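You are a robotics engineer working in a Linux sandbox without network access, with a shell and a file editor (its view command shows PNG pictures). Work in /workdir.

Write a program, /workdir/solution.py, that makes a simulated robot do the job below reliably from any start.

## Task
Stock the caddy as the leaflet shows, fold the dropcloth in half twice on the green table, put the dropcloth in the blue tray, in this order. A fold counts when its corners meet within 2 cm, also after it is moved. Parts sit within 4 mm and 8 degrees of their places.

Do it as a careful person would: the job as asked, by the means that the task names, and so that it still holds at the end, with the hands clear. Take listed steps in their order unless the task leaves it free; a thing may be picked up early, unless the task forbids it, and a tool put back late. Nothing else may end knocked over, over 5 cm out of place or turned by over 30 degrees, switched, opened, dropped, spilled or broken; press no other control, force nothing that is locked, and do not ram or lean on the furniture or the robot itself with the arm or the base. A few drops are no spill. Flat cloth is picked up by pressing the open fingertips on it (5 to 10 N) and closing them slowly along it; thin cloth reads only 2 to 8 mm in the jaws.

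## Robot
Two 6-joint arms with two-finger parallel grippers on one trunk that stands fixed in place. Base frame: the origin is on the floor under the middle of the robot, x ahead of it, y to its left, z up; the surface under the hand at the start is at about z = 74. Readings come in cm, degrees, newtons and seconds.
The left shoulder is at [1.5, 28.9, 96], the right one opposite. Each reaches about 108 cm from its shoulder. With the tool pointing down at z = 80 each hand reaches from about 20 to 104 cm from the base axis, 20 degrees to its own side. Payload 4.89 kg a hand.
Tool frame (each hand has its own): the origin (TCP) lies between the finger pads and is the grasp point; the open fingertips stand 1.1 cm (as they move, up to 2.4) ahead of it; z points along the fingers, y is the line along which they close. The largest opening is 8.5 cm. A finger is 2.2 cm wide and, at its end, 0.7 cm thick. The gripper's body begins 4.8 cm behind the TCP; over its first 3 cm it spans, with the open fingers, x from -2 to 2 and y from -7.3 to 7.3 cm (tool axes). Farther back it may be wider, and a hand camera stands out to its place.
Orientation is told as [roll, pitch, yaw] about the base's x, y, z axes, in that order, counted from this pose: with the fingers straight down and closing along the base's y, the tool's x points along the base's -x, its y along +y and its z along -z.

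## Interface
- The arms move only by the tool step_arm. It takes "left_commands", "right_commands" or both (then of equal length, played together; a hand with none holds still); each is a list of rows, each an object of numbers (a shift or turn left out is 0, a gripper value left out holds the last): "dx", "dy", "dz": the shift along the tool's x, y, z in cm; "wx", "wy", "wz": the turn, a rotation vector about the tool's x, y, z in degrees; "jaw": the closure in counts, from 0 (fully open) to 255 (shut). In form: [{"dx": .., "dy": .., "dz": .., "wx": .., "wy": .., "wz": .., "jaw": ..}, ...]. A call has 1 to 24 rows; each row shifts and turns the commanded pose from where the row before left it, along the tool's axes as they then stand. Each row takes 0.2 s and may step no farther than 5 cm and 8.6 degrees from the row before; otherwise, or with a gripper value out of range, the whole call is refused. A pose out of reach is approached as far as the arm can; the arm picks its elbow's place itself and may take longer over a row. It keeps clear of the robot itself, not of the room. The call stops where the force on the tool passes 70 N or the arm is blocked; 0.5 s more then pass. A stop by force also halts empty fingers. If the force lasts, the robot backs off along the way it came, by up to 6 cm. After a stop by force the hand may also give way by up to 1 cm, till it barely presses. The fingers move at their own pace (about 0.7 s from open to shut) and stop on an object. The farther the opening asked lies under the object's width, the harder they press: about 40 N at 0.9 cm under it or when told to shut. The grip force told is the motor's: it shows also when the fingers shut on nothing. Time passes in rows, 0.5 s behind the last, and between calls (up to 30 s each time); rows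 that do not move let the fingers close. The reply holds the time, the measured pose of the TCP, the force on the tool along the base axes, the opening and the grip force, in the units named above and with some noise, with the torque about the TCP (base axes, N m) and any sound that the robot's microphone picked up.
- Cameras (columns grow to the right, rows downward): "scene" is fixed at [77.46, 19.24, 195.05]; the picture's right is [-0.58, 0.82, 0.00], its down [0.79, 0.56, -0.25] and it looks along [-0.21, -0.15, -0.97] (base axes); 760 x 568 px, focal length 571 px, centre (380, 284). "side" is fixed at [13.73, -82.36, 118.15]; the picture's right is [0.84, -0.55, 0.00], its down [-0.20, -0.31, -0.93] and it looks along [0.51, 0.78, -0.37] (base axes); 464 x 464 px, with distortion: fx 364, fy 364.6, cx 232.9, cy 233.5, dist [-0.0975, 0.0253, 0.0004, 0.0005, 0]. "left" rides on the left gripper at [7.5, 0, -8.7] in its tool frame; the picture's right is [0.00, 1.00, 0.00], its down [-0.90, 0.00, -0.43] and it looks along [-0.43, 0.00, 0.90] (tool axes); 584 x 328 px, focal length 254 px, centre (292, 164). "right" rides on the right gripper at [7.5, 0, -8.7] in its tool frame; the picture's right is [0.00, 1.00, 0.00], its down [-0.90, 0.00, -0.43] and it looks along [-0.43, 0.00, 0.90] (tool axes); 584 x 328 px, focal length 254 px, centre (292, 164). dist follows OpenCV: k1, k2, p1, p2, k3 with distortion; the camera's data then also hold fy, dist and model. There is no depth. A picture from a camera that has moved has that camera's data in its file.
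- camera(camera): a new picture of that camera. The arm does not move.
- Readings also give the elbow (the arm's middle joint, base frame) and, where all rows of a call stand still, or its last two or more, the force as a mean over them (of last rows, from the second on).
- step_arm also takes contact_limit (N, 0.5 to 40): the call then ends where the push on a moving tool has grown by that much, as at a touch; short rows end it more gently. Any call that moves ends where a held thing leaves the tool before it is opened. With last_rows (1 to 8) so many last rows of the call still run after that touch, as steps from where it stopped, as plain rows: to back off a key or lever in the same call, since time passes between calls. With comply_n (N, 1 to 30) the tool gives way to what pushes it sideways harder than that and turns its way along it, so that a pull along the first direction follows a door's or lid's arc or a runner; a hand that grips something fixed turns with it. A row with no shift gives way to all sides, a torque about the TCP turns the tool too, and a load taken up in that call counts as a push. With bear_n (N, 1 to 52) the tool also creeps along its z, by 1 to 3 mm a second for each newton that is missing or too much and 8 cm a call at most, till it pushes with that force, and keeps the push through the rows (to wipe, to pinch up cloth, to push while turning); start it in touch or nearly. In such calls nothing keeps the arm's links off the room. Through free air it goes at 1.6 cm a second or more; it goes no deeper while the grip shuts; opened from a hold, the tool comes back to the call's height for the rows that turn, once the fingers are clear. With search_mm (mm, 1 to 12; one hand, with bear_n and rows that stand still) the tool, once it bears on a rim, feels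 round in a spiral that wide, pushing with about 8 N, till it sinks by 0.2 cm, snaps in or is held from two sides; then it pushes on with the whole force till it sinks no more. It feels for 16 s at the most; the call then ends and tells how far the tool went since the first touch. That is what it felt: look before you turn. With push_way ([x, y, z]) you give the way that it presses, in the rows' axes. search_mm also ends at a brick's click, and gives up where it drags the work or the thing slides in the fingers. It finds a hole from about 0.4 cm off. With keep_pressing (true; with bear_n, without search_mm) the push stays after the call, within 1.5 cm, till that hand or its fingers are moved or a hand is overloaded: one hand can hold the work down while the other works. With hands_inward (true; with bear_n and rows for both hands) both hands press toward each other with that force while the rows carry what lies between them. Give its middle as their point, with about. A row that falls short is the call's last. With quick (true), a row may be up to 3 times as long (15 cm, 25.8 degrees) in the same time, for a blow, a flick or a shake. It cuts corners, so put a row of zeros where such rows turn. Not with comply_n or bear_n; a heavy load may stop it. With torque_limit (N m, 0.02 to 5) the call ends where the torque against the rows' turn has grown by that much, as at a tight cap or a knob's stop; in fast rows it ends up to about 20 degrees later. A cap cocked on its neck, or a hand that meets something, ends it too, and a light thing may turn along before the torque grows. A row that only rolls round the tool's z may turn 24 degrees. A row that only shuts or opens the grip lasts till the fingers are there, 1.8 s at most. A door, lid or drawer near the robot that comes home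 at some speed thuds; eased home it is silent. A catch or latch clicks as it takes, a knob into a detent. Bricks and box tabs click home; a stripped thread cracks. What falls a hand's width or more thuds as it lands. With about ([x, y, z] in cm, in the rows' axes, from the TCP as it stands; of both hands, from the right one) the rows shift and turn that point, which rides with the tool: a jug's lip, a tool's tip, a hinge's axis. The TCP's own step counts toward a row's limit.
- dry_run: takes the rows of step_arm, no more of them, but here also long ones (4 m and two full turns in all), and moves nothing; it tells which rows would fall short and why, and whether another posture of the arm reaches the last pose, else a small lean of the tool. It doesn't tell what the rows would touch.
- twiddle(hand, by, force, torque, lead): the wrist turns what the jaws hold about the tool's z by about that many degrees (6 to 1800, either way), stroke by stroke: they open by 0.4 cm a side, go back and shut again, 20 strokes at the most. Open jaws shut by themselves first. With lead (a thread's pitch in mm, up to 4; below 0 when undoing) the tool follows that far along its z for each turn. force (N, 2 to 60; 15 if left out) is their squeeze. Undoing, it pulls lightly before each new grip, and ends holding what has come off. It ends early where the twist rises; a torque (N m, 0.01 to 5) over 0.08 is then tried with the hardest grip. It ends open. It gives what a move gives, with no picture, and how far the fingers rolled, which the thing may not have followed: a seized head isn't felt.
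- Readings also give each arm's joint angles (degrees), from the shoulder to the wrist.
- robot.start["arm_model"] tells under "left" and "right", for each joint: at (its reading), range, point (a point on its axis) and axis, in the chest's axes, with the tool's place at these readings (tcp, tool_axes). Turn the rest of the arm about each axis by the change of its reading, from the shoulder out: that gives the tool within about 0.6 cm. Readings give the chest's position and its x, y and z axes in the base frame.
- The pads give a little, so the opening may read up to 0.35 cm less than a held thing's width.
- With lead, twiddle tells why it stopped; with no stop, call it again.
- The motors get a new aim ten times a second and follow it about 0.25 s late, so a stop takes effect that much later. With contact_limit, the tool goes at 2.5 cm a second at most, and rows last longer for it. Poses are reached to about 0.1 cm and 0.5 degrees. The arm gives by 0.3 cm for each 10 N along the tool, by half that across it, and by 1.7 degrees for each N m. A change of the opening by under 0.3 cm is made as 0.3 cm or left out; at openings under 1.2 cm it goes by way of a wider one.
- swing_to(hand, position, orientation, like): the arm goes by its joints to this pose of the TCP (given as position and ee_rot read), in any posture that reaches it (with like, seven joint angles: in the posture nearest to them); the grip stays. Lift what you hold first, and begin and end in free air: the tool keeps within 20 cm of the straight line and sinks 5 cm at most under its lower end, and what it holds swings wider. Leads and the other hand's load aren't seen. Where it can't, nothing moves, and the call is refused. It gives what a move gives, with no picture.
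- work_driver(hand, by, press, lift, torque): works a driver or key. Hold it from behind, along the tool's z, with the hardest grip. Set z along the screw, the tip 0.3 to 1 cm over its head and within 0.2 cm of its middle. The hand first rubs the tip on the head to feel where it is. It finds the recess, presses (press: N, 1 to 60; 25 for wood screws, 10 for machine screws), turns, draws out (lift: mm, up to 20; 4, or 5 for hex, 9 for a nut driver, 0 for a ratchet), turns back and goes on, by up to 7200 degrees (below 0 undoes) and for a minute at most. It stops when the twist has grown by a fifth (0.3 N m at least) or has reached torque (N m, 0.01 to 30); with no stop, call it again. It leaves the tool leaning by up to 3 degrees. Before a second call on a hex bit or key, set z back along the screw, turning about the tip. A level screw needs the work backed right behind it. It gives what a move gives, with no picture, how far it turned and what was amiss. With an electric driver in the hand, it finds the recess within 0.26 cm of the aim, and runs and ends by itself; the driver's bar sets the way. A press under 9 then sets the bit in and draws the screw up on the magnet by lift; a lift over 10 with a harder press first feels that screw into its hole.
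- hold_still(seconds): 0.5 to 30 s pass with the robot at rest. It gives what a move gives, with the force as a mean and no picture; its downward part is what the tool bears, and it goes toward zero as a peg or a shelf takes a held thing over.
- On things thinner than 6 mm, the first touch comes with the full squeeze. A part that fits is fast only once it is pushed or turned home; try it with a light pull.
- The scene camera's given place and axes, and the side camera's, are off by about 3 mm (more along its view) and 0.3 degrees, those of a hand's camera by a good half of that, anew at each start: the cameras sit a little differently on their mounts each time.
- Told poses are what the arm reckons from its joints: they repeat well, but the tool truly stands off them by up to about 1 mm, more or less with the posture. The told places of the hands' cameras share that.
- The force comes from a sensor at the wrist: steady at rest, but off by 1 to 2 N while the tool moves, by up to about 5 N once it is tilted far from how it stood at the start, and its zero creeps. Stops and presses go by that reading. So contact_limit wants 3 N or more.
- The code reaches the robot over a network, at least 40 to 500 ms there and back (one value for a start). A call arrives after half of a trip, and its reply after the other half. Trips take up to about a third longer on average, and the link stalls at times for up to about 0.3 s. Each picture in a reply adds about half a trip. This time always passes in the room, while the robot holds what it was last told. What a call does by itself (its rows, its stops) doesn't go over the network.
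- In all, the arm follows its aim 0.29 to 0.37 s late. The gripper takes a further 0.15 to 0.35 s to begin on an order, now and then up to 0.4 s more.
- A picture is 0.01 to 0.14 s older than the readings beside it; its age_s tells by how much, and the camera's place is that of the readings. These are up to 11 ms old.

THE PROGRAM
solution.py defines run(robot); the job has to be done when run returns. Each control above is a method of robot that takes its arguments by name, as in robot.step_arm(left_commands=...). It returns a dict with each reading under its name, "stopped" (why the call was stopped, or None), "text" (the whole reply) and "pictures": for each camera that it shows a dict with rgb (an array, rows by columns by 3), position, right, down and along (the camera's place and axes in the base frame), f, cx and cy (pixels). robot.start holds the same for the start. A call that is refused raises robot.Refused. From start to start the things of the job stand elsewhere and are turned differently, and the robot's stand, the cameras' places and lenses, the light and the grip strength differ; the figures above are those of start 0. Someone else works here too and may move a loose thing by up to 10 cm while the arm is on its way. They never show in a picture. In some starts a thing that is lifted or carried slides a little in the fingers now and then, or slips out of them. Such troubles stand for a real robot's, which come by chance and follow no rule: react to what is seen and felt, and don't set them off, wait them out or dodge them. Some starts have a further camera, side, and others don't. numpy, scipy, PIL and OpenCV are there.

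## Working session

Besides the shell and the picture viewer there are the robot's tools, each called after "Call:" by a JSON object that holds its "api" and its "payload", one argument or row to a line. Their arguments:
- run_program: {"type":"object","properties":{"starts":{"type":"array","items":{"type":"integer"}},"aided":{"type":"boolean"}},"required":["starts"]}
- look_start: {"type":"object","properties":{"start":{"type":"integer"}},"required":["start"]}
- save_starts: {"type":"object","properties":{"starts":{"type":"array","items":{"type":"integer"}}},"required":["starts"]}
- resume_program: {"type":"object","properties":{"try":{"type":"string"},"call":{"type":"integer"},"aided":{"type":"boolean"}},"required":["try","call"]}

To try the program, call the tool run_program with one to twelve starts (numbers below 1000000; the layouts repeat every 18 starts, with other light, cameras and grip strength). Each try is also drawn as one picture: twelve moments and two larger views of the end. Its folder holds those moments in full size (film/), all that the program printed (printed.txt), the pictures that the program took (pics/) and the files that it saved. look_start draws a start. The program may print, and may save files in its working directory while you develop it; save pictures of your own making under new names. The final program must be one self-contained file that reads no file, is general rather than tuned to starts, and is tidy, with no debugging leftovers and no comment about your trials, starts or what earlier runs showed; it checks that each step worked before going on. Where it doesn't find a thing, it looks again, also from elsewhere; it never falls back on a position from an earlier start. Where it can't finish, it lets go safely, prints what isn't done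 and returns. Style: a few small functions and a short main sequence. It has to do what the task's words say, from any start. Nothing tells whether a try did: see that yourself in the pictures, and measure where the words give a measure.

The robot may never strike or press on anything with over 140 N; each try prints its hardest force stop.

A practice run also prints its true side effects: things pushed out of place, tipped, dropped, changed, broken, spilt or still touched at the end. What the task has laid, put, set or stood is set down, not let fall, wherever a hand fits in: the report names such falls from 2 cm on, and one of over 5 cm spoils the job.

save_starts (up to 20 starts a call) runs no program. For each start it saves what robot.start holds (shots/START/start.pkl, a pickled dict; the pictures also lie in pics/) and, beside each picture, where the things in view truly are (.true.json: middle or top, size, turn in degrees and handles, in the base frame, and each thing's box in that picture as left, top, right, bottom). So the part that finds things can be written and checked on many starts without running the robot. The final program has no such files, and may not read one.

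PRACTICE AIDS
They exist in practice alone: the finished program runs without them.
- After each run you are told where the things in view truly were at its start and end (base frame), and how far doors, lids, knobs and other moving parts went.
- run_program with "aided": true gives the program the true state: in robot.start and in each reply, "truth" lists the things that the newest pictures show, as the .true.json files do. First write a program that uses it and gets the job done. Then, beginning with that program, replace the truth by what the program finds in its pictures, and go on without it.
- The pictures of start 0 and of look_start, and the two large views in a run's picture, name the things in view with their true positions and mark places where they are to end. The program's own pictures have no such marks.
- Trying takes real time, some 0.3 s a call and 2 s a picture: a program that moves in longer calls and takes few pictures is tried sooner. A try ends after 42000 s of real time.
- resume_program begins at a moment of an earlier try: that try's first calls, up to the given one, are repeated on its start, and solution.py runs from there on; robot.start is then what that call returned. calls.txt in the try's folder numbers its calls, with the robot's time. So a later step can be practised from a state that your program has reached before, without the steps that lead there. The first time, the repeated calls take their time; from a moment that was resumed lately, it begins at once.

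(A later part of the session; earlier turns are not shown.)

Call:
{"api": "run_program", "payload": {
  "starts": [162,163,164,165,166,167,168,169,170,171,172,173],
  "aided": false
}}

```text
start 162: the program ran to its end; ended at 1826 s after 1399 calls; force stops 0; side effects: tk cloth is still touched; picture: runs/037_start162/film.png
truly, at the start (base frame, cm): sage sample pot middle [59.9, -31.9, 76.9], turned -70.0 degrees; brick sample pot middle [48.3, -10.2, 76.9], turned 37.0 degrees; slate sample pot middle [57.9, -43.5, 76.9], turned -97.0 degrees; trim sample pot middle [60.3, -16.9, 76.9], turned -137.0 degrees; mini roller sleeve middle [73.2, -24.8, 79.0], turned -162.0 degrees; mini roller sleeve middle [66.7, -29.7, 79.0], turned 116.0 degrees; painter tape roll middle [73.8, -6.6, 75.8], turned 66.0 degrees; wall filler bottle middle [74.0, -31.1, 79.0], turned -97.0 degrees; sanding block middle [69.6, -43.8, 77.3], turned -82.0 degrees; dropcloth middle [63.3, 17.6, 76.4], its own corners [[59.6, 22.4, 74.1], [62.1, 4.3, 76.0], [65.2, 19.8, 81.4], [68.7, 32.1, 74.1]], 18% lying open; green table top [65.5, 15.0, 74.0], turned -90.0 degrees; blue tray top [59.7, 51.0, 74.4], turned -72.0 degrees; paint caddy middle [44.0, -28.0, 77.0], turned -90.0 degrees; leaflet middle [90.2, -25.0, 97.3], turned -90.0 degrees
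truly, at the end (base frame, cm): sage sample pot middle [39.4, -18.4, 77.8], turned -70.0 degrees; brick sample pot middle [39.4, -24.9, 77.8], turned 139.0 degrees; slate sample pot middle [39.3, -31.2, 77.8], turned -137.0 degrees; trim sample pot middle [39.4, -37.7, 77.8], turned -177.0 degrees; mini roller sleeve middle [45.0, -18.2, 79.9], turned -165.0 degrees; mini roller sleeve middle [50.8, -18.1, 79.9], turned 116.0 degrees; painter tape roll middle [48.1, -27.9, 76.7], turned 32.0 degrees; wall filler bottle middle [47.9, -28.0, 79.9], turned -66.0 degrees; sanding block middle [47.8, -38.0, 78.2], turned -90.0 degrees; dropcloth middle [60.4, 15.4, 74.5], its own corners [[77.5, 33.9, 74.1], [31.5, 23.8, 75.5], [42.5, -8.6, 74.4], [79.9, 7.2, 76.4]], 88% lying open; green table top [65.5, 15.0, 74.0], turned -90.0 degrees; blue tray top [59.7, 51.0, 74.4], turned -72.0 degrees; leaflet middle [90.2, -25.0, 97.3], turned -90.0 degrees
thsthsthshsthshsthshsthshsthshshshshsthshsffthshsthshshslate

start 163: the program ran to its end; ended at 870 s after 668 calls; force stops 0; side effects: none; picture: runs/037_start163/film.png
truly, at the start (base frame, cm): sage sample pot middle [69.3, -24.1, 76.9], turned -86.0 degrees; brick sample pot middle [68.1, -12.9, 76.9], turned -115.0 degrees; slate sample pot middle [62.1, -40.6, 76.9], turned 175.0 degrees; trim sample pot middle [54.9, 2.7, 76.9], turned 17.0 degrees; mini roller sleeve middle [75.9, -20.7, 79.0], turned 54.0 degrees; mini roller sleeve middle [82.8, -26.9, 79.0], turned 124.0 degrees; painter tape roll middle [79.8, -11.1, 75.8], turned 84.0 degrees; wall filler bottle middle [68.6, -35.6, 79.0], turned 122.0 degrees; sanding block middle [83.3, -37.2, 77.3], turned -59.0 degrees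; dropcloth middle [62.2, 21.6, 76.6], its own corners [[56.7, 23.7, 74.1], [67.2, 9.8, 77.1], [59.6, 19.9, 81.2], [57.9, 36.1, 74.1]], 17% lying open; green table top [75.5, 20.0, 74.0], turned -90.0 degrees; blue tray top [74.7, 66.7, 74.4], turned -86.0 degrees; paint caddy middle [54.0, -23.0, 77.0], turned -90.0 degrees; leaflet middle [100.2, -20.0, 97.3], turned -90.0 degrees
truly, at the end (base frame, cm): sage sample pot middle [49.3, -13.4, 77.8], turned -81.0 degrees; brick sample pot middle [49.4, -19.9, 77.8], turned -79.0 degrees; slate sample pot middle [49.4, -26.2, 77.8], turned 138.0 degrees; trim sample pot middle [49.4, -32.6, 77.8], turned -23.0 degrees; mini roller sleeve middle [60.7, -13.2, 79.9], turned 54.0 degrees; mini roller sleeve middle [54.9, -13.3, 79.9], turned 124.0 degrees; painter tape roll middle [57.9, -23.1, 76.7], turned 83.0 degrees; wall filler bottle middle [57.9, -23.0, 79.9], turned 121.0 degrees; sanding block middle [57.7, -33.0, 78.2], turned -90.0 degrees; dropcloth middle [75.2, 65.9, 74.7], its own corners [[88.0, 58.5, 74.6], [87.6, 58.7, 74.5], [88.4, 58.4, 75.0], [88.2, 58.4, 74.8]], 26% lying open; green table top [75.5, 20.0, 74.0], turned -90.0 degrees; blue tray top [74.7, 66.7, 74.4], turned -86.0 degrees; blue tray middle [74.7, 66.7, 76.0], turned -86.0 degrees; paint caddy middle [54.0, -23.0, 77.0], turned -90.0 degrees
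sample pot: the fingers did not get hold of it; thshsthshsffcThe job is done.;

start 164: the program ran to its end; ended at 1870 s after 1264 calls; force stops 1, the hardest at 79 N; side effects: tk cloth is still touched; picture: runs/037_start164/film.png
truly, at the start (base frame, cm): sage sample pot middle [47.9, -30.3, 76.9], turned -136.0 degrees; brick sample pot middle [49.2, -11.1, 76.9], turned 178.0 degrees; slate sample pot middle [50.1, -38.1, 76.9], turned 96.0 degrees; trim sample pot middle [47.9, -18.2, 76.9], turned -13.0 degrees; mini roller sleeve middle [58.2, -12.5, 79.0], turned -138.0 degrees; mini roller sleeve middle [44.1, 4.2, 79.0], turned 161.0 degrees; painter tape roll middle [63.4, 0.7, 75.8], turned 41.0 degrees; wall filler bottle middle [64.7, -21.7, 79.0], turned -90.0 degrees; sanding block middle [65.2, -38.6, 77.3], turned 66.0 degrees; dropcloth middle [41.0, 19.3, 76.4], its own corners [[37.4, 23.8, 74.1], [37.7, 7.0, 76.5], [43.6, 22.1, 81.9], [46.9, 33.7, 74.1]], 17% lying open; green table top [55.5, 20.0, 74.0], turned -90.0 degrees; blue tray top [51.0, 58.6, 74.4], turned -110.0 degrees; leaflet middle [79.4, -19.5, 97.3], turned -90.0 degrees; paint caddy middle [34.0, -23.0, 77.0], turned -90.0 degrees
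truly, at the end (base frame, cm): sage sample pot middle [29.3, -13.4, 77.8], turned -136.0 degrees; brick sample pot middle [29.4, -19.8, 77.8], turned -172.0 degrees; slate sample pot middle [29.3, -26.2, 77.8], turned 57.0 degrees; trim sample pot middle [29.5, -32.6, 77.8], turned -47.0 degrees; mini roller sleeve middle [40.7, -13.2, 79.9], turned -137.0 degrees; mini roller sleeve middle [35.0, -13.2, 79.9], turned 162.0 degrees; painter tape roll middle [38.2, -23.0, 76.7], turned 2.0 degrees; wall filler bottle middle [37.9, -23.0, 79.9], turned -89.0 degrees; sanding block middle [37.8, -33.0, 78.2], turned 90.0 degrees; dropcloth middle [59.3, 17.5, 75.3], its own corners [[38.1, 31.0, 74.1], [61.8, -4.4, 79.6], [47.1, 9.1, 74.3], [67.4, 43.4, 74.1]], 55% lying open; green table top [55.5, 20.0, 74.0], turned -90.0 degrees; blue tray top [51.0, 58.6, 74.4], turned -110.0 degrees; leaflet middle [81.2, -19.7, 97.3], turned -90.0 degrees; paint caddy middle [34.0, -23.0, 77.0], turned -90.0 degrees
thshsthsthshshsthshstthshsthshsthshdropcloth: the fingers did not get a clean hold of it; hshshstthshsthslate

start 165: the program ran to its end; ended at 1177 s after 780 calls; force stops 0; side effects: tk slate on the floor; picture: runs/037_start165/film.png
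truly, at the start (base frame, cm): sage sample pot middle [43.9, -10.1, 76.9], turned -172.0 degrees; brick sample pot middle [51.7, -8.0, 76.9], turned 162.0 degrees; slate sample pot middle [51.2, -50.6, 76.9], turned -97.0 degrees; trim sample pot middle [55.5, -19.9, 76.9], turned -89.0 degrees; mini roller sleeve middle [67.9, -4.2, 79.0], turned 74.0 degrees; mini roller sleeve middle [63.5, -38.8, 79.0], turned 173.0 degrees; painter tape roll middle [66.4, -25.4, 75.8], turned 130.0 degrees; wall filler bottle middle [51.9, -42.7, 79.0], turned 169.0 degrees; sanding block middle [61.1, -45.8, 77.3], turned 67.0 degrees; dropcloth middle [45.1, 10.8, 76.8], its own corners [[39.8, 13.1, 74.1], [50.9, -0.1, 77.1], [41.6, 10.2, 80.8], [40.6, 24.3, 74.1]], 15% lying open; green table top [60.5, 10.0, 74.0], turned -90.0 degrees; blue tray top [57.8, 43.5, 74.4], turned -95.0 degrees; paint caddy middle [39.0, -33.0, 77.0], turned -90.0 degrees; leaflet middle [85.2, -30.0, 97.3], turned -90.0 degrees; blue tray middle [57.8, 43.5, 76.0], turned -95.0 degrees
truly, at the end (base frame, cm): sage sample pot middle [34.4, -23.5, 77.8], turned -169.0 degrees; brick sample pot middle [34.4, -29.9, 77.8], turned -161.0 degrees; slate sample pot middle [51.3, -70.9, 2.2], turned -8.0 degrees; trim sample pot middle [34.5, -42.6, 77.8], turned -89.0 degrees; mini roller sleeve middle [45.8, -23.1, 79.9], turned 73.0 degrees; mini roller sleeve middle [40.0, -23.2, 79.9], turned 173.0 degrees; painter tape roll middle [42.9, -33.1, 76.7], turned 122.0 degrees; wall filler bottle middle [43.0, -33.0, 79.9], turned 170.0 degrees; sanding block middle [42.9, -42.9, 78.2], turned 90.0 degrees; dropcloth middle [45.1, 10.8, 76.8], its own corners [[39.8, 13.1, 74.1], [50.9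, -0.1, 77.1], [41.6, 10.2, 80.8], [40.6, 24.3, 74.1]], 15% lying open; green table top [60.5, 10.0, 74.0], turned -90.0 degrees; blue tray top [57.8, 43.5, 74.4], turned -95.0 degrees; blue tray middle [57.8, 43.5, 76.0], turned -95.0 degrees; leaflet middle [85.2, -30.0, 97.3], turned -90.0 degrees
sample pot: stopped in row 7 (right hand): the held thing le; sample pot: it is no longer where it was; sample pot: it was not found; sample pot: it was not found; sample pot: it is no longer where it was; sample pot: it was not found; sample pot: it was not found; sample pot: it is no longer where it was; sample pot: it is no longer where it was; sample pot: it is no longer where it was; sample pot: it was not found; sample pot: it is no longer where it was; Not done: stocking the caddy; folding the dropcloth and putt;

start 166: the program ran to its end; ended at 893 s after 725 calls; force stops 0; side effects: none; picture: runs/037_start166/film.png
truly, at the start (base frame, cm): sage sample pot middle [55.9, -41.2, 76.9], turned 38.0 degrees; brick sample pot middle [55.1, -27.1, 76.9], turned -128.0 degrees; slate sample pot middle [45.4, -47.2, 76.9], turned -136.0 degrees; trim sample pot middle [50.7, -0.5, 77.0], turned 97.0 degrees; mini roller sleeve middle [53.3, -18.8, 79.0], turned 82.0 degrees; mini roller sleeve middle [65.1, -37.8, 79.0], turned 99.0 degrees; painter tape roll middle [69.2, -6.0, 75.8], turned 137.0 degrees; wall filler bottle middle [71.3, -24.0, 79.0], turned -5.0 degrees; sanding block middle [72.5, -36.1, 77.3], turned -26.0 degrees; dropcloth middle [54.5, 12.5, 76.6], its own corners [[50.1, 16.3, 74.1], [51.8, 0.8, 74.0], [51.4, 13.8, 81.2], [55.1, 27.3, 74.1]], 15% lying open; green table top [60.5, 15.0, 74.0], turned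 -90.0 degrees; blue tray top [52.3, 53.8, 74.4], turned -92.0 degrees; paint caddy middle [39.0, -28.0, 77.0], turned -90.0 degrees; leaflet middle [85.6, -24.9, 97.3], turned -90.0 degrees
truly, at the end (base frame, cm): sage sample pot middle [34.4, -18.5, 77.8], turned 38.0 degrees; brick sample pot middle [34.5, -24.8, 77.8], turned -88.0 degrees; slate sample pot middle [34.5, -31.2, 77.8], turned -96.0 degrees; trim sample pot middle [34.4, -37.6, 77.8], turned 137.0 degrees; mini roller sleeve middle [40.0, -18.2, 79.9], turned 82.0 degrees; mini roller sleeve middle [45.7, -18.2, 79.9], turned 98.0 degrees; painter tape roll middle [43.1, -27.9, 76.7], turned 101.0 degrees; wall filler bottle middle [42.9, -28.1, 79.9], turned -5.0 degrees; sanding block middle [42.8, -38.1, 78.2], turned -90.0 degrees; dropcloth middle [52.3, 53.1, 74.7], its own corners [[64.0, 44.5, 74.5], [64.2, 44.1, 74.6], [64.0, 44.4, 74.8], [64.4, 44.1, 74.9]], 26% lying open; green table top [60.5, 15.0, 74.0], turned -90.0 degrees; blue tray top [52.3, 53.8, 74.4], turned -92.0 degrees; blue tray middle [52.3, 53.8, 76.0], turned -92.0 degrees; paint caddy middle [39.0, -28.0, 77.0], turned -90.0 degrees
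sanding block: the fingers did not get hold of it; thshshshshsffcThe job is done.;

start 167: the program ran to its end; ended at 723 s after 586 calls; force stops 0; side effects: none; picture: runs/037_start167/film.png
truly, at the start (base frame, cm): sage sample pot middle [54.3, -43.7, 76.9], turned -60.0 degrees; brick sample pot middle [49.9, -19.4, 76.9], turned -24.0 degrees; slate sample pot middle [54.1, -52.4, 76.9], turned -120.0 degrees; trim sample pot middle [54.1, -32.0, 76.9], turned -66.0 degrees; mini roller sleeve middle [61.5, -49.2, 79.0], turned -62.0 degrees; mini roller sleeve middle [71.8, -45.0, 79.0], turned -177.0 degrees; painter tape roll middle [65.8, -6.6, 75.8], turned 95.0 degrees; wall filler bottle middle [63.8, -35.5, 79.0], turned -98.0 degrees; sanding block middle [63.4, -54.8, 77.3], turned -92.0 degrees; dropcloth middle [51.5, 9.8, 76.6], its own corners [[45.7, 11.3, 74.1], [58.4, -1.3, 76.8], [50.4, 14.7, 81.8], [47.2, 24.0, 74.1]], 17% lying open; green table top [60.5, 5.0, 74.0], turned -90.0 degrees; blue tray top [48.2, 49.1, 74.4], turned -101.0 degrees; leaflet middle [85.2, -35.0, 97.3], turned -90.0 degrees; paint caddy middle [39.0, -38.0, 77.0], turned -90.0 degrees
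truly, at the end (base frame, cm): sage sample pot middle [34.4, -28.4, 77.8], turned -60.0 degrees; brick sample pot middle [34.3, -34.9, 77.8], turned 12.0 degrees; slate sample pot middle [34.4, -41.1, 77.8], turned -162.0 degrees; trim sample pot middle [34.4, -47.6, 77.8], turned -105.0 degrees; mini roller sleeve middle [40.0, -28.2, 79.9], turned -62.0 degrees; mini roller sleeve middle [45.8, -28.2, 79.9], turned -177.0 degrees; painter tape roll middle [43.2, -37.9, 76.7], turned 56.0 degrees; wall filler bottle middle [43.0, -38.0, 79.9], turned -98.0 degrees; sanding block middle [42.8, -48.0, 78.2], turned -90.0 degrees; dropcloth middle [48.6, 48.4, 74.7], its own corners [[59.2, 38.3, 74.8], [59.5, 38.2, 75.2], [59.0, 38.4, 74.5], [59.3, 37.9, 74.7]], 26% lying open; green table top [60.5, 5.0, 74.0], turned -90.0 degrees; blue tray top [48.2, 49.1, 74.4], turned -101.0 degrees; blue tray middle [48.2, 49.1, 76.0], turned -101.0 degrees; paint caddy middle [39.0, -38.0, 77.0], turned -90.0 degrees
sample pot: it is no longer where it was; thshshsffcThe job is done.;

start 168: the program ran to its end; ended at 737 s after 623 calls; force stops 0; side effects: none; picture: runs/037_start168/film.png
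truly, at the start (base frame, cm): sage sample pot middle [79.0, -34.2, 76.9], turned -96.0 degrees; brick sample pot middle [78.4, -3.1, 76.9], turned -39.0 degrees; slate sample pot middle [68.1, -28.6, 76.9], turned 62.0 degrees; trim sample pot middle [81.2, -13.4, 76.9], turned 123.0 degrees; mini roller sleeve middle [69.1, -48.5, 79.0], turned -9.0 degrees; mini roller sleeve middle [67.7, -38.9, 79.0], turned 109.0 degrees; painter tape roll middle [80.8, -24.0, 75.8], turned 98.0 degrees; wall filler bottle middle [86.0, -41.3, 79.0], turned -22.0 degrees; sanding block middle [77.9, -47.1, 77.3], turned -83.0 degrees; dropcloth middle [64.2, 5.4, 76.4], its own corners [[59.7, 8.9, 74.1], [66.9, -7.6, 76.5], [63.9, 8.5, 82.3], [66.5, 20.8, 74.1]], 17% lying open; green table top [75.5, 10.0, 74.0], turned -90.0 degrees; blue tray top [72.7, 48.2, 74.4], turned -84.0 degrees; paint caddy middle [54.0, -33.0, 77.0], turned -90.0 degrees; leaflet middle [100.2, -30.0, 97.3], turned -90.0 degrees
truly, at the end (base frame, cm): sage sample pot middle [49.3, -23.4, 77.8], turned -97.0 degrees; brick sample pot middle [49.4, -29.9, 77.8], turned -6.0 degrees; slate sample pot middle [49.4, -36.3, 77.8], turned 25.0 degrees; trim sample pot middle [49.5, -42.6, 77.8], turned 83.0 degrees; mini roller sleeve middle [54.9, -23.2, 79.9], turned -9.0 degrees; mini roller sleeve middle [60.7, -23.2, 79.9], turned 109.0 degrees; painter tape roll middle [57.8, -33.0, 76.7], turned 107.0 degrees; wall filler bottle middle [58.0, -33.0, 79.9], turned -22.0 degrees; sanding block middle [57.8, -43.0, 78.2], turned -90.0 degrees; dropcloth middle [73.2, 47.9, 74.8], its own corners [[87.0, 43.3, 75.3], [86.8, 40.9, 74.8], [86.3, 41.2, 74.6], [86.5, 41.5, 74.5]], 26% lying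 open; green table top [75.5, 10.0, 74.0], turned -90.0 degrees; blue tray top [72.7, 48.2, 74.4], turned -84.0 degrees; blue tray middle [72.7, 48.2, 76.0], turned -84.0 degrees; paint caddy middle [54.0, -33.0, 77.0], turned -90.0 degrees
sample pot: stopped in row 7 (right hand): the held thing le; thshsthshsffcThe job is done.;

start 169: the program ran to its end; ended at 672 s after 560 calls; force stops 0; side effects: none; picture: runs/037_start169/film.png
truly, at the start (base frame, cm): sage sample pot middle [53.9, -34.7, 76.9], turned -87.0 degrees; brick sample pot middle [47.2, -5.5, 76.9], turned 150.0 degrees; slate sample pot middle [69.9, -31.8, 76.9], turned 130.0 degrees; trim sample pot middle [60.9, -41.4, 76.9], turned -78.0 degrees; mini roller sleeve middle [62.0, -32.3, 79.0], turned -13.0 degrees; mini roller sleeve middle [56.8, -49.6, 79.0], turned 111.0 degrees; painter tape roll middle [70.4, -16.1, 75.8], turned 178.0 degrees; wall filler bottle middle [54.9, -23.3, 79.0], turned 124.0 degrees; sanding block middle [69.8, -45.7, 77.3], turned -129.0 degrees; dropcloth middle [48.6, 9.1, 76.5], its own corners [[45.1, 13.0, 74.1], [47.5, -2.9, 77.7], [48.5, 14.0, 80.9], [53.7, 24.7, 74.1]], 16% lying open; green table top [60.5, 10.0, 74.0], turned -90.0 degrees; blue tray top [48.4, 49.5, 74.4], turned -73.0 degrees; paint caddy middle [39.0, -33.0, 77.0], turned -90.0 degrees; leaflet middle [84.4, -30.7, 97.3], turned -90.0 degrees; blue tray middle [48.4, 49.5, 76.0], turned -73.0 degrees
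truly, at the end (base frame, cm): sage sample pot middle [34.4, -23.3, 77.8], turned -87.0 degrees; brick sample pot middle [34.5, -29.8, 77.8], turned -170.0 degrees; slate sample pot middle [34.4, -36.1, 77.8], turned 90.0 degrees; trim sample pot middle [34.4, -42.6, 77.8], turned -117.0 degrees; mini roller sleeve middle [45.7, -23.2, 79.9], turned -14.0 degrees; mini roller sleeve middle [40.0, -23.1, 79.9], turned 110.0 degrees; painter tape roll middle [43.0, -32.9, 76.7], turned 144.0 degrees; wall filler bottle middle [43.0, -33.0, 79.9], turned 124.0 degrees; sanding block middle [42.8, -42.9, 78.2], turned -90.0 degrees; dropcloth middle [48.9, 49.1, 74.7], its own corners [[62.9, 44.8, 74.5], [63.0, 44.4, 74.6], [63.0, 44.2, 75.0], [62.9, 44.2, 75.1]], 26% lying open; green table top [60.5, 10.0, 74.0], turned -90.0 degrees; blue tray top [48.4, 49.5, 74.4], turned -73.0 degrees; blue tray middle [48.4, 49.5, 76.0], turned -73.0 degrees; paint caddy middle [39.0, -33.0, 77.0], turned -90.0 degrees
sample pot: the fingers did not get hold of it; thshsffcThe job is done.;

start 170: the program ran to its end; ended at 961 s after 738 calls; force stops 0; side effects: none; picture: runs/037_start170/film.png
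truly, at the start (base frame, cm): sage sample pot middle [63.4, -37.1, 76.9], turned -67.0 degrees; brick sample pot middle [77.5, -9.2, 76.9], turned -4.0 degrees; slate sample pot middle [65.4, -47.1, 76.9], turned 88.0 degrees; trim sample pot middle [62.7, -20.6, 76.9], turned -111.0 degrees; mini roller sleeve middle [66.2, -13.8, 79.0], turned -23.0 degrees; mini roller sleeve middle [78.0, -40.9, 79.0], turned 105.0 degrees; painter tape roll middle [77.5, -27.7, 75.8], turned 73.0 degrees; wall filler bottle middle [71.2, -39.6, 79.0], turned 113.0 degrees; sanding block middle [78.0, -48.0, 77.3], turned -96.0 degrees; dropcloth middle [64.4, 9.6, 76.4], its own corners [[58.7, 11.7, 74.1], [70.2, -2.4, 76.2], [65.0, 10.1, 82.3], [61.6, 25.0, 74.1]], 18% lying open; green table top [70.5, 10.0, 74.0], turned -90.0 degrees; blue tray top [63.5, 52.2, 74.4], turned -113.0 degrees; paint caddy middle [49.0, -33.0, 77.0], turned -90.0 degrees; leaflet middle [95.2, -30.0, 97.3], turned -90.0 degrees
truly, at the end (base frame, cm): sage sample pot middle [44.3, -23.4, 77.8], turned -64.0 degrees; brick sample pot middle [44.4, -29.8, 77.8], turned 30.0 degrees; slate sample pot middle [44.5, -36.2, 77.8], turned 174.0 degrees; trim sample pot middle [44.4, -42.6, 77.8], turned 52.0 degrees; mini roller sleeve middle [55.8, -23.1, 79.9], turned -25.0 degrees; mini roller sleeve middle [50.0, -23.2, 79.9], turned 105.0 degrees; painter tape roll middle [52.9, -33.1, 76.7], turned 70.0 degrees; wall filler bottle middle [53.0, -33.0, 79.9], turned 113.0 degrees; sanding block middle [52.8, -43.0, 78.2], turned -90.0 degrees; dropcloth middle [63.3, 51.8, 74.8], its own corners [[70.9, 39.1, 75.0], [71.2, 39.5, 75.4], [71.8, 39.9, 74.5], [71.1, 38.9, 74.5]], 25%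 lying open; green table top [70.5, 10.0, 74.0], turned -90.0 degrees; blue tray top [63.5, 52.2, 74.4], turned -113.0 degrees; blue tray middle [63.5, 52.2, 76.0], turned -113.0 degrees; paint caddy middle [49.0, -33.0, 77.0], turned -90.0 degrees
sample pot: the fingers did not get hold of it; sample pot: stopped in row 8 (right hand): the held thing le; sample pot: stopped in row 8 (right hand): the held thing le; sample pot: the fingers did not get hold of it; thshshsffcThe job is done.;

start 171: the program ran to its end; ended at 704 s after 577 calls; force stops 0; side effects: none; picture: runs/037_start171/film.png
truly, at the start (base frame, cm): sage sample pot middle [63.9, -44.5, 76.9], turned -82.0 degrees; brick sample pot middle [62.7, -25.7, 76.9], turned -73.0 degrees; slate sample pot middle [77.9, -40.7, 76.9], turned -144.0 degrees; trim sample pot middle [62.5, -36.9, 76.9], turned -89.0 degrees; mini roller sleeve middle [56.3, -20.1, 79.0], turned -177.0 degrees; mini roller sleeve middle [71.1, -41.9, 79.0], turned 88.0 degrees; painter tape roll middle [75.5, -26.8, 75.8], turned 81.0 degrees; wall filler bottle middle [64.9, -53.0, 79.0], turned -131.0 degrees; sanding block middle [80.3, -51.8, 77.3], turned -87.0 degrees; dropcloth middle [57.1, 9.8, 76.6], its own corners [[53.9, 14.6, 74.1], [57.0, -3.5, 75.8], [60.6, 13.6, 81.4], [60.2, 24.1, 74.1]], 16% lying open; green table top [70.5, 5.0, 74.0], turned -90.0 degrees; blue tray top [56.4, 42.6, 74.4], turned -79.0 degrees; paint caddy middle [49.0, -38.0, 77.0], turned -90.0 degrees; blue tray middle [56.4, 42.6, 76.0], turned -79.0 degrees
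truly, at the end (base frame, cm): sage sample pot middle [44.4, -28.4, 77.8], turned -82.0 degrees; brick sample pot middle [44.4, -34.9, 77.8], turned -38.0 degrees; slate sample pot middle [44.5, -41.2, 77.8], turned -104.0 degrees; trim sample pot middle [44.4, -47.6, 77.8], turned -49.0 degrees; mini roller sleeve middle [55.8, -28.2, 79.9], turned -177.0 degrees; mini roller sleeve middle [49.9, -28.2, 79.9], turned 88.0 degrees; painter tape roll middle [53.0, -38.1, 76.7], turned 78.0 degrees; wall filler bottle middle [53.0, -38.0, 79.9], turned -131.0 degrees; sanding block middle [52.9, -48.0, 78.2], turned -90.0 degrees; dropcloth middle [56.7, 41.8, 74.7], its own corners [[69.9, 35.6, 74.7], [70.2, 35.4, 74.9], [70.2, 36.2, 74.5], [70.2, 35.4, 74.5]], 26% lying open; green table top [70.5, 5.0, 74.0], turned -90.0 degrees; blue tray top [56.4, 42.6, 74.4], turned -79.0 degrees; blue tray middle [56.4, 42.6, 76.0], turned -79.0 degrees; paint caddy middle [49.0, -38.0, 77.0], turned -90.0 degrees
tape roll: the fingers did not get hold of it; thshshsffcThe job is done.;

start 172: the program ran to its end; ended at 1089 s after 815 calls; force stops 0; side effects: none; picture: runs/037_start172/film.png
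truly, at the start (base frame, cm): sage sample pot middle [83.5, -36.1, 76.9], turned 153.0 degrees; brick sample pot middle [68.6, -10.1, 76.9], turned -163.0 degrees; slate sample pot middle [71.1, -48.7, 76.9], turned -86.0 degrees; trim sample pot middle [67.7, -24.3, 76.9], turned 96.0 degrees; mini roller sleeve middle [81.5, -26.5, 79.0], turned -78.0 degrees; mini roller sleeve middle [70.7, -42.5, 79.0], turned -163.0 degrees; painter tape roll middle [80.5, -14.7, 75.8], turned -16.0 degrees; wall filler bottle middle [86.0, -42.9, 79.0], turned -107.0 degrees; sanding block middle [78.7, -55.6, 77.3], turned -99.0 degrees; dropcloth middle [62.7, 3.1, 76.7], its own corners [[57.6, 5.8, 74.1], [66.3, -9.1, 77.0], [58.5, 1.2, 80.3], [58.3, 16.8, 74.1]], 15% lying open; green table top [75.5, 5.0, 74.0], turned -90.0 degrees; blue tray top [62.4, 39.1, 74.4], turned -73.0 degrees; paint caddy middle [54.0, -38.0, 77.0], turned -90.0 degrees; blue tray middle [62.4, 39.1, 76.0], turned -73.0 degrees
truly, at the end (base frame, cm): sage sample pot middle [49.4, -28.5, 77.8], turned 152.0 degrees; brick sample pot middle [49.4, -34.9, 77.8], turned -124.0 degrees; slate sample pot middle [49.3, -41.2, 77.8], turned -125.0 degrees; trim sample pot middle [49.4, -47.7, 77.8], turned 56.0 degrees; mini roller sleeve middle [60.7, -28.2, 79.9], turned -80.0 degrees; mini roller sleeve middle [54.9, -28.3, 79.9], turned -118.0 degrees; painter tape roll middle [57.8, -38.1, 76.7], turned -22.0 degrees; wall filler bottle middle [57.9, -38.0, 79.9], turned -106.0 degrees; sanding block middle [57.7, -48.1, 78.2], turned -90.0 degrees; dropcloth middle [62.2, 38.2, 74.7], its own corners [[76.2, 33.6, 74.9], [76.2, 33.5, 75.4], [76.1, 34.2, 74.5], [76.4, 33.4, 74.7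]], 26% lying open; green table top [75.5, 5.0, 74.0], turned -90.0 degrees; blue tray top [62.4, 39.1, 74.4], turned -73.0 degrees; blue tray middle [62.4, 39.1, 76.0], turned -73.0 degrees; paint caddy middle [54.0, -38.0, 77.0], turned -90.0 degrees
thshshsthshsthshshshsffcThe job is done.;

start 173: the program ran to its end; ended at 5996 s after 2335 calls; force stops 0; side effects: none; picture: runs/037_start173/film.png
truly, at the start (base frame, cm): sage sample pot middle [70.1, -3.0, 76.9], turned 97.0 degrees; brick sample pot middle [53.9, -14.8, 76.9], turned 37.0 degrees; slate sample pot middle [52.1, -50.8, 76.9], turned 92.0 degrees; trim sample pot middle [62.6, -26.1, 76.9], turned -107.0 degrees; mini roller sleeve middle [58.3, -34.5, 79.0], turned 91.0 degrees; mini roller sleeve middle [72.8, -41.5, 79.0], turned 77.0 degrees; painter tape roll middle [68.0, -13.8, 75.8], turned 154.0 degrees; wall filler bottle middle [71.4, -27.3, 79.0], turned -36.0 degrees; sanding block middle [64.8, -43.9, 77.3], turned -35.0 degrees; dropcloth middle [56.8, 16.4, 76.3], its own corners [[50.5, 17.3, 74.1], [64.1, 4.7, 75.8], [55.6, 21.1, 80.0], [51.7, 30.9, 74.1]], 19% lying open; green table top [65.5, 10.0, 74.0], turned -90.0 degrees; blue tray top [63.3, 49.6, 74.4], turned -89.0 degrees; leaflet middle [90.2, -30.0, 97.3], turned -90.0 degrees; paint caddy middle [44.0, -33.0, 77.0], turned -90.0 degrees
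truly, at the end (base frame, cm): sage sample pot middle [70.1, -3.0, 76.9], turned 97.0 degrees; brick sample pot middle [39.4, -29.8, 77.8], turned 38.0 degrees; slate sample pot middle [39.4, -36.2, 77.8], turned 52.0 degrees; trim sample pot middle [62.6, -26.1, 76.9], turned -107.0 degrees; mini roller sleeve middle [58.3, -34.5, 79.0], turned 91.0 degrees; mini roller sleeve middle [72.8, -41.5, 79.0], turned 77.0 degrees; painter tape roll middle [68.0, -13.8, 75.8], turned 154.0 degrees; wall filler bottle middle [71.4, -27.3, 79.0], turned -36.0 degrees; sanding block middle [64.8, -43.9, 77.3], turned -35.0 degrees; dropcloth middle [57.3, 16.2, 76.0], its own corners [[50.6, 17.2, 74.1], [64.6, 4.8, 75.5], [58.6, 21.1, 79.4], [51.7, 30.8, 74.1]], 20% lying open; green table top [65.5, 10.0, 74.0], turned -90.0 degrees; blue tray top [63.3, 49.6, 74.4], turned -89.0 degrees; paint caddy middle [44.0, -33.0, 77.0], turned -90.0 degrees; blue tray middle [63.3, 49.6, 76.0], turned -89.0 degrees
sanding block: it was not found; sanding block: it is no longer where it was; sanding block: the fingers did not get hold of it; sanding block: it is no longer where it was; sanding block: the fingers did not get hold of it; sanding block: the fingers did not get hold of it; tape roll: it was not found; tape roll: it was not found; tape roll: it was not found; tape roll: it was not found; tape roll: it was not found; tape roll: it was not found; filler bottle: it is no longer where it was; filler bottle: it is no longer where it was; filler bottle: the fingers did not get hold of it; filler bottle: it is no longer where it was; filler bottle: it is no longer where it was; filler bottle: it is no longer where it was; roller sleeve: it is no longer where it was; roller sleeve: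 it is no longer where it was; roller sleeve: it is no longer where it was; roller sleeve: it is no longer where it was; roller sleeve: it is no longer where it was; roller sleeve: it is no longer where it was; roller sleeve: it is no longer where it was; roller sleeve: it is no longer where it was; roller sleeve: it is no longer where it was; roller sleeve: it is no longer where it was; roller sleeve: it is no longer where it was; roller sleeve: it is no longer where it was; sample pot: it is no longer where it was; sample pot: it was not found; sample pot: it was not found; sample pot: it was not found; sample pot: it is no longer where it was; sample pot: it was not found; sample pot: it is no longer where it was; sample pot: stopped in row 6 (right hand): the arm was block; sample pot: stopped in row 6 (right hand): the arm was block; sample pot: stopped in row 6 (right hand): the arm was block; sample pot: stopped in row 5 (right hand): the arm was block; sample pot: it is no longer where it was; Not done: stocking the caddy; folding the dropcloth and putt;
```

```bash
cd /workdir && ls runs/037_start173 | head -20 && grep -v "^  >" runs/037_start173/log.txt | head -60 | cut -c1-200; for s in 162 163 164 165 166 167 168 169 170 171 172 173; do echo $s $(grep "^  >" runs/037_start$s/log.txt | tail -1 | sed 's/.* t \([0-9.]*\) \([0-9]*\).*/\1 \2/'); done
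```

```text
calls.txt
film
film.png
log.txt
pics
printed.txt
snap001_study_bench.pkl
snap002_study_bench.pkl
snap003_study_bench.pkl
snap004_study_bench.pkl
snap005_survey_views.pkl
snap006_survey_views.pkl
snap007_survey_views.pkl
snap008_survey_views.pkl
snap009_survey_views.pkl
snap010_survey_views.pkl
snap011_survey_views.pkl
snap012_survey_views.pkl
snap013_survey_views.pkl
snap014_survey_views.pkl
  snap 1 study_bench r
caddy found [ 44.12 -33.06   0.09] 0.95
  snap 2 study_bench r
  snap 3 study_bench r
  snap 4 study_bench r
  snap 5 survey_views r
  snap 6 survey_views r
  snap 7 survey_views r
  snap 8 survey_views r
  snap 9 survey_views r
calibrated [ 44.11 -32.95  -0.05   0.09  -0.08   0.22   0.01   0.03   0.04] 0.94
bench [ 44.11 -32.95  -0.05] [-27.4 -19.9] [12.72 12.45]
found sanding block False ((0.80 [29.6   9.19] -89.56) (0.71 [ 36.12 -37.14] -89.45) (0.68 [ 23.39 -11.02] -90.32))
found tape roll False ()
found filler bottle False ((0.51 [ 22.22 -52.74] 0.19))
found roller sleeve False ((1.80 [ 58.36 -34.45] -2.36) (0.67 [ 39.96 -41.16] -0.08) (0.64 [ 39.62 -30.32] 0.43))
found roller sleeve False ((1.80 [ 58.36 -34.45] -2.36) (0.67 [ 39.96 -41.16] -0.08) (0.64 [ 39.62 -30.32] 0.43))
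found sample pot False ()
found sample pot False ((1.74 [ 54.02 -14.75] 3.83))
found sample pot False ((1.67 [ 52.13 -50.81] 1.08))
found sample pot False ((0.90 [ 39.57 -36.05] -0.18) (0.43 [29.27  8.93] 0.00))
found filler bottle True ((1.15 [ 47.66 -43.39] 1.26) (1.13 [ 47.93 -43.45] -180.36) (1.06 [ 47.57 -42.74] -180.57))
found roller sleeve True ((1.14 [ 47.94 -43.52] -1.40) (1.13 [ 47.79 -43.49] -181.55) (0.74 [ 32.9 -27.3] -269.68))
found sample pot True ((1.03 [ 39.72 -42.69] 2.89) (0.96 [ 39.67 -43.95] -0.21) (0.85 [ 39.73 -42.59] -179.16))
found sample pot True ((0.96 [ 39.62 -21.95] -0.65) (0.93 [ 39.62 -36.22] 0.08) (0.92 [ 39.61 -31.8 ] 0.05))
PRINT sanding block: it was not found
  snap 10 survey_views r
  snap 11 survey_views r
  snap 12 survey_views r
  snap 13 survey_views r
  snap 14 survey_views r
caddy [ 44.11 -32.96  -0.09] 0.95
found sanding block False ((1.19 [ 34.76 -31.72] -90.17) (1.17 [ 34.79 -31.76] -90.04) (1.11 [ 34.76 -38.45] -89.16))
found tape roll False ()
found filler bottle False ((0.71 [ 38.09 -26.58] -0.06) (0.64 [ 38.24 -28.59] 0.03))
found roller sleeve False ((1.82 [ 58.33 -34.43] 1.43) (0.89 [ 40.77 -29.59] -0.05) (0.88 [ 40.79 -24.46] -0.09))
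found roller sleeve False ((1.82 [ 58.33 -34.43] 1.43) (0.89 [ 40.77 -29.59] -0.05) (0.88 [ 40.79 -24.46] -0.09))
found sample pot False ()
found sample pot False ((1.75 [ 53.99 -14.75] -2.55))
found sample pot False ((1.67 [ 52.09 -50.83] 1.20))
found sample pot False ((0.84 [ 40.08 -35.54] -1.99) (0.81 [ 39.95 -29.77] -0.22) (0.77 [ 40.15 -33.98] -1.32))
found filler bottle True ((1.19 [ 47.76 -43.48] -181.74) (1.16 [ 48.01 -43.5 ] 0.12) (1.09 [ 47.61 -42.7 ] -180.72))
found roller sleeve True ((1.19 [ 47.79 -43.61] -180.50) (1.15 [ 47.93 -43.62] 0.07) (1.15 [ 48.1  -42.71] -180.45))
found sample pot True ((0.95 [ 39.61 -25.26] 0.63) (0.92 [ 39.83 -22.35] -184.04) (0.89 [ 39.77 -29.76] -180.40))
found sample pot True ((1.05 [ 39.56 -42.88] 0.80) (1.02 [ 39.65 -22.49] -1.61) (0.98 [ 29.59 -24.44] -178.31))
  snap 15 survey r
found tape roll False ()
found filler bottle False ()
found roller sleeve False ()
found sample pot False ()
found filler bottle True ()
found roller sleeve True ()
found sample pot True ()
  snap 16 survey r
found tape roll False ()
found filler bottle False ()
found roller sleeve False ()
found sample pot False ()
found filler bottle True ()
found roller sleeve True ()
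162 1825.8 18957
163 869.0 6302
164 1868.7 18645
165 1176.9 4055
166 892.8 5938
167 722.8 4901
168 736.4 5101
169 671.3 4484
170 961.1 5448
171 703.6 4770
172 1088.5 9508
173 5996.4 23754
```

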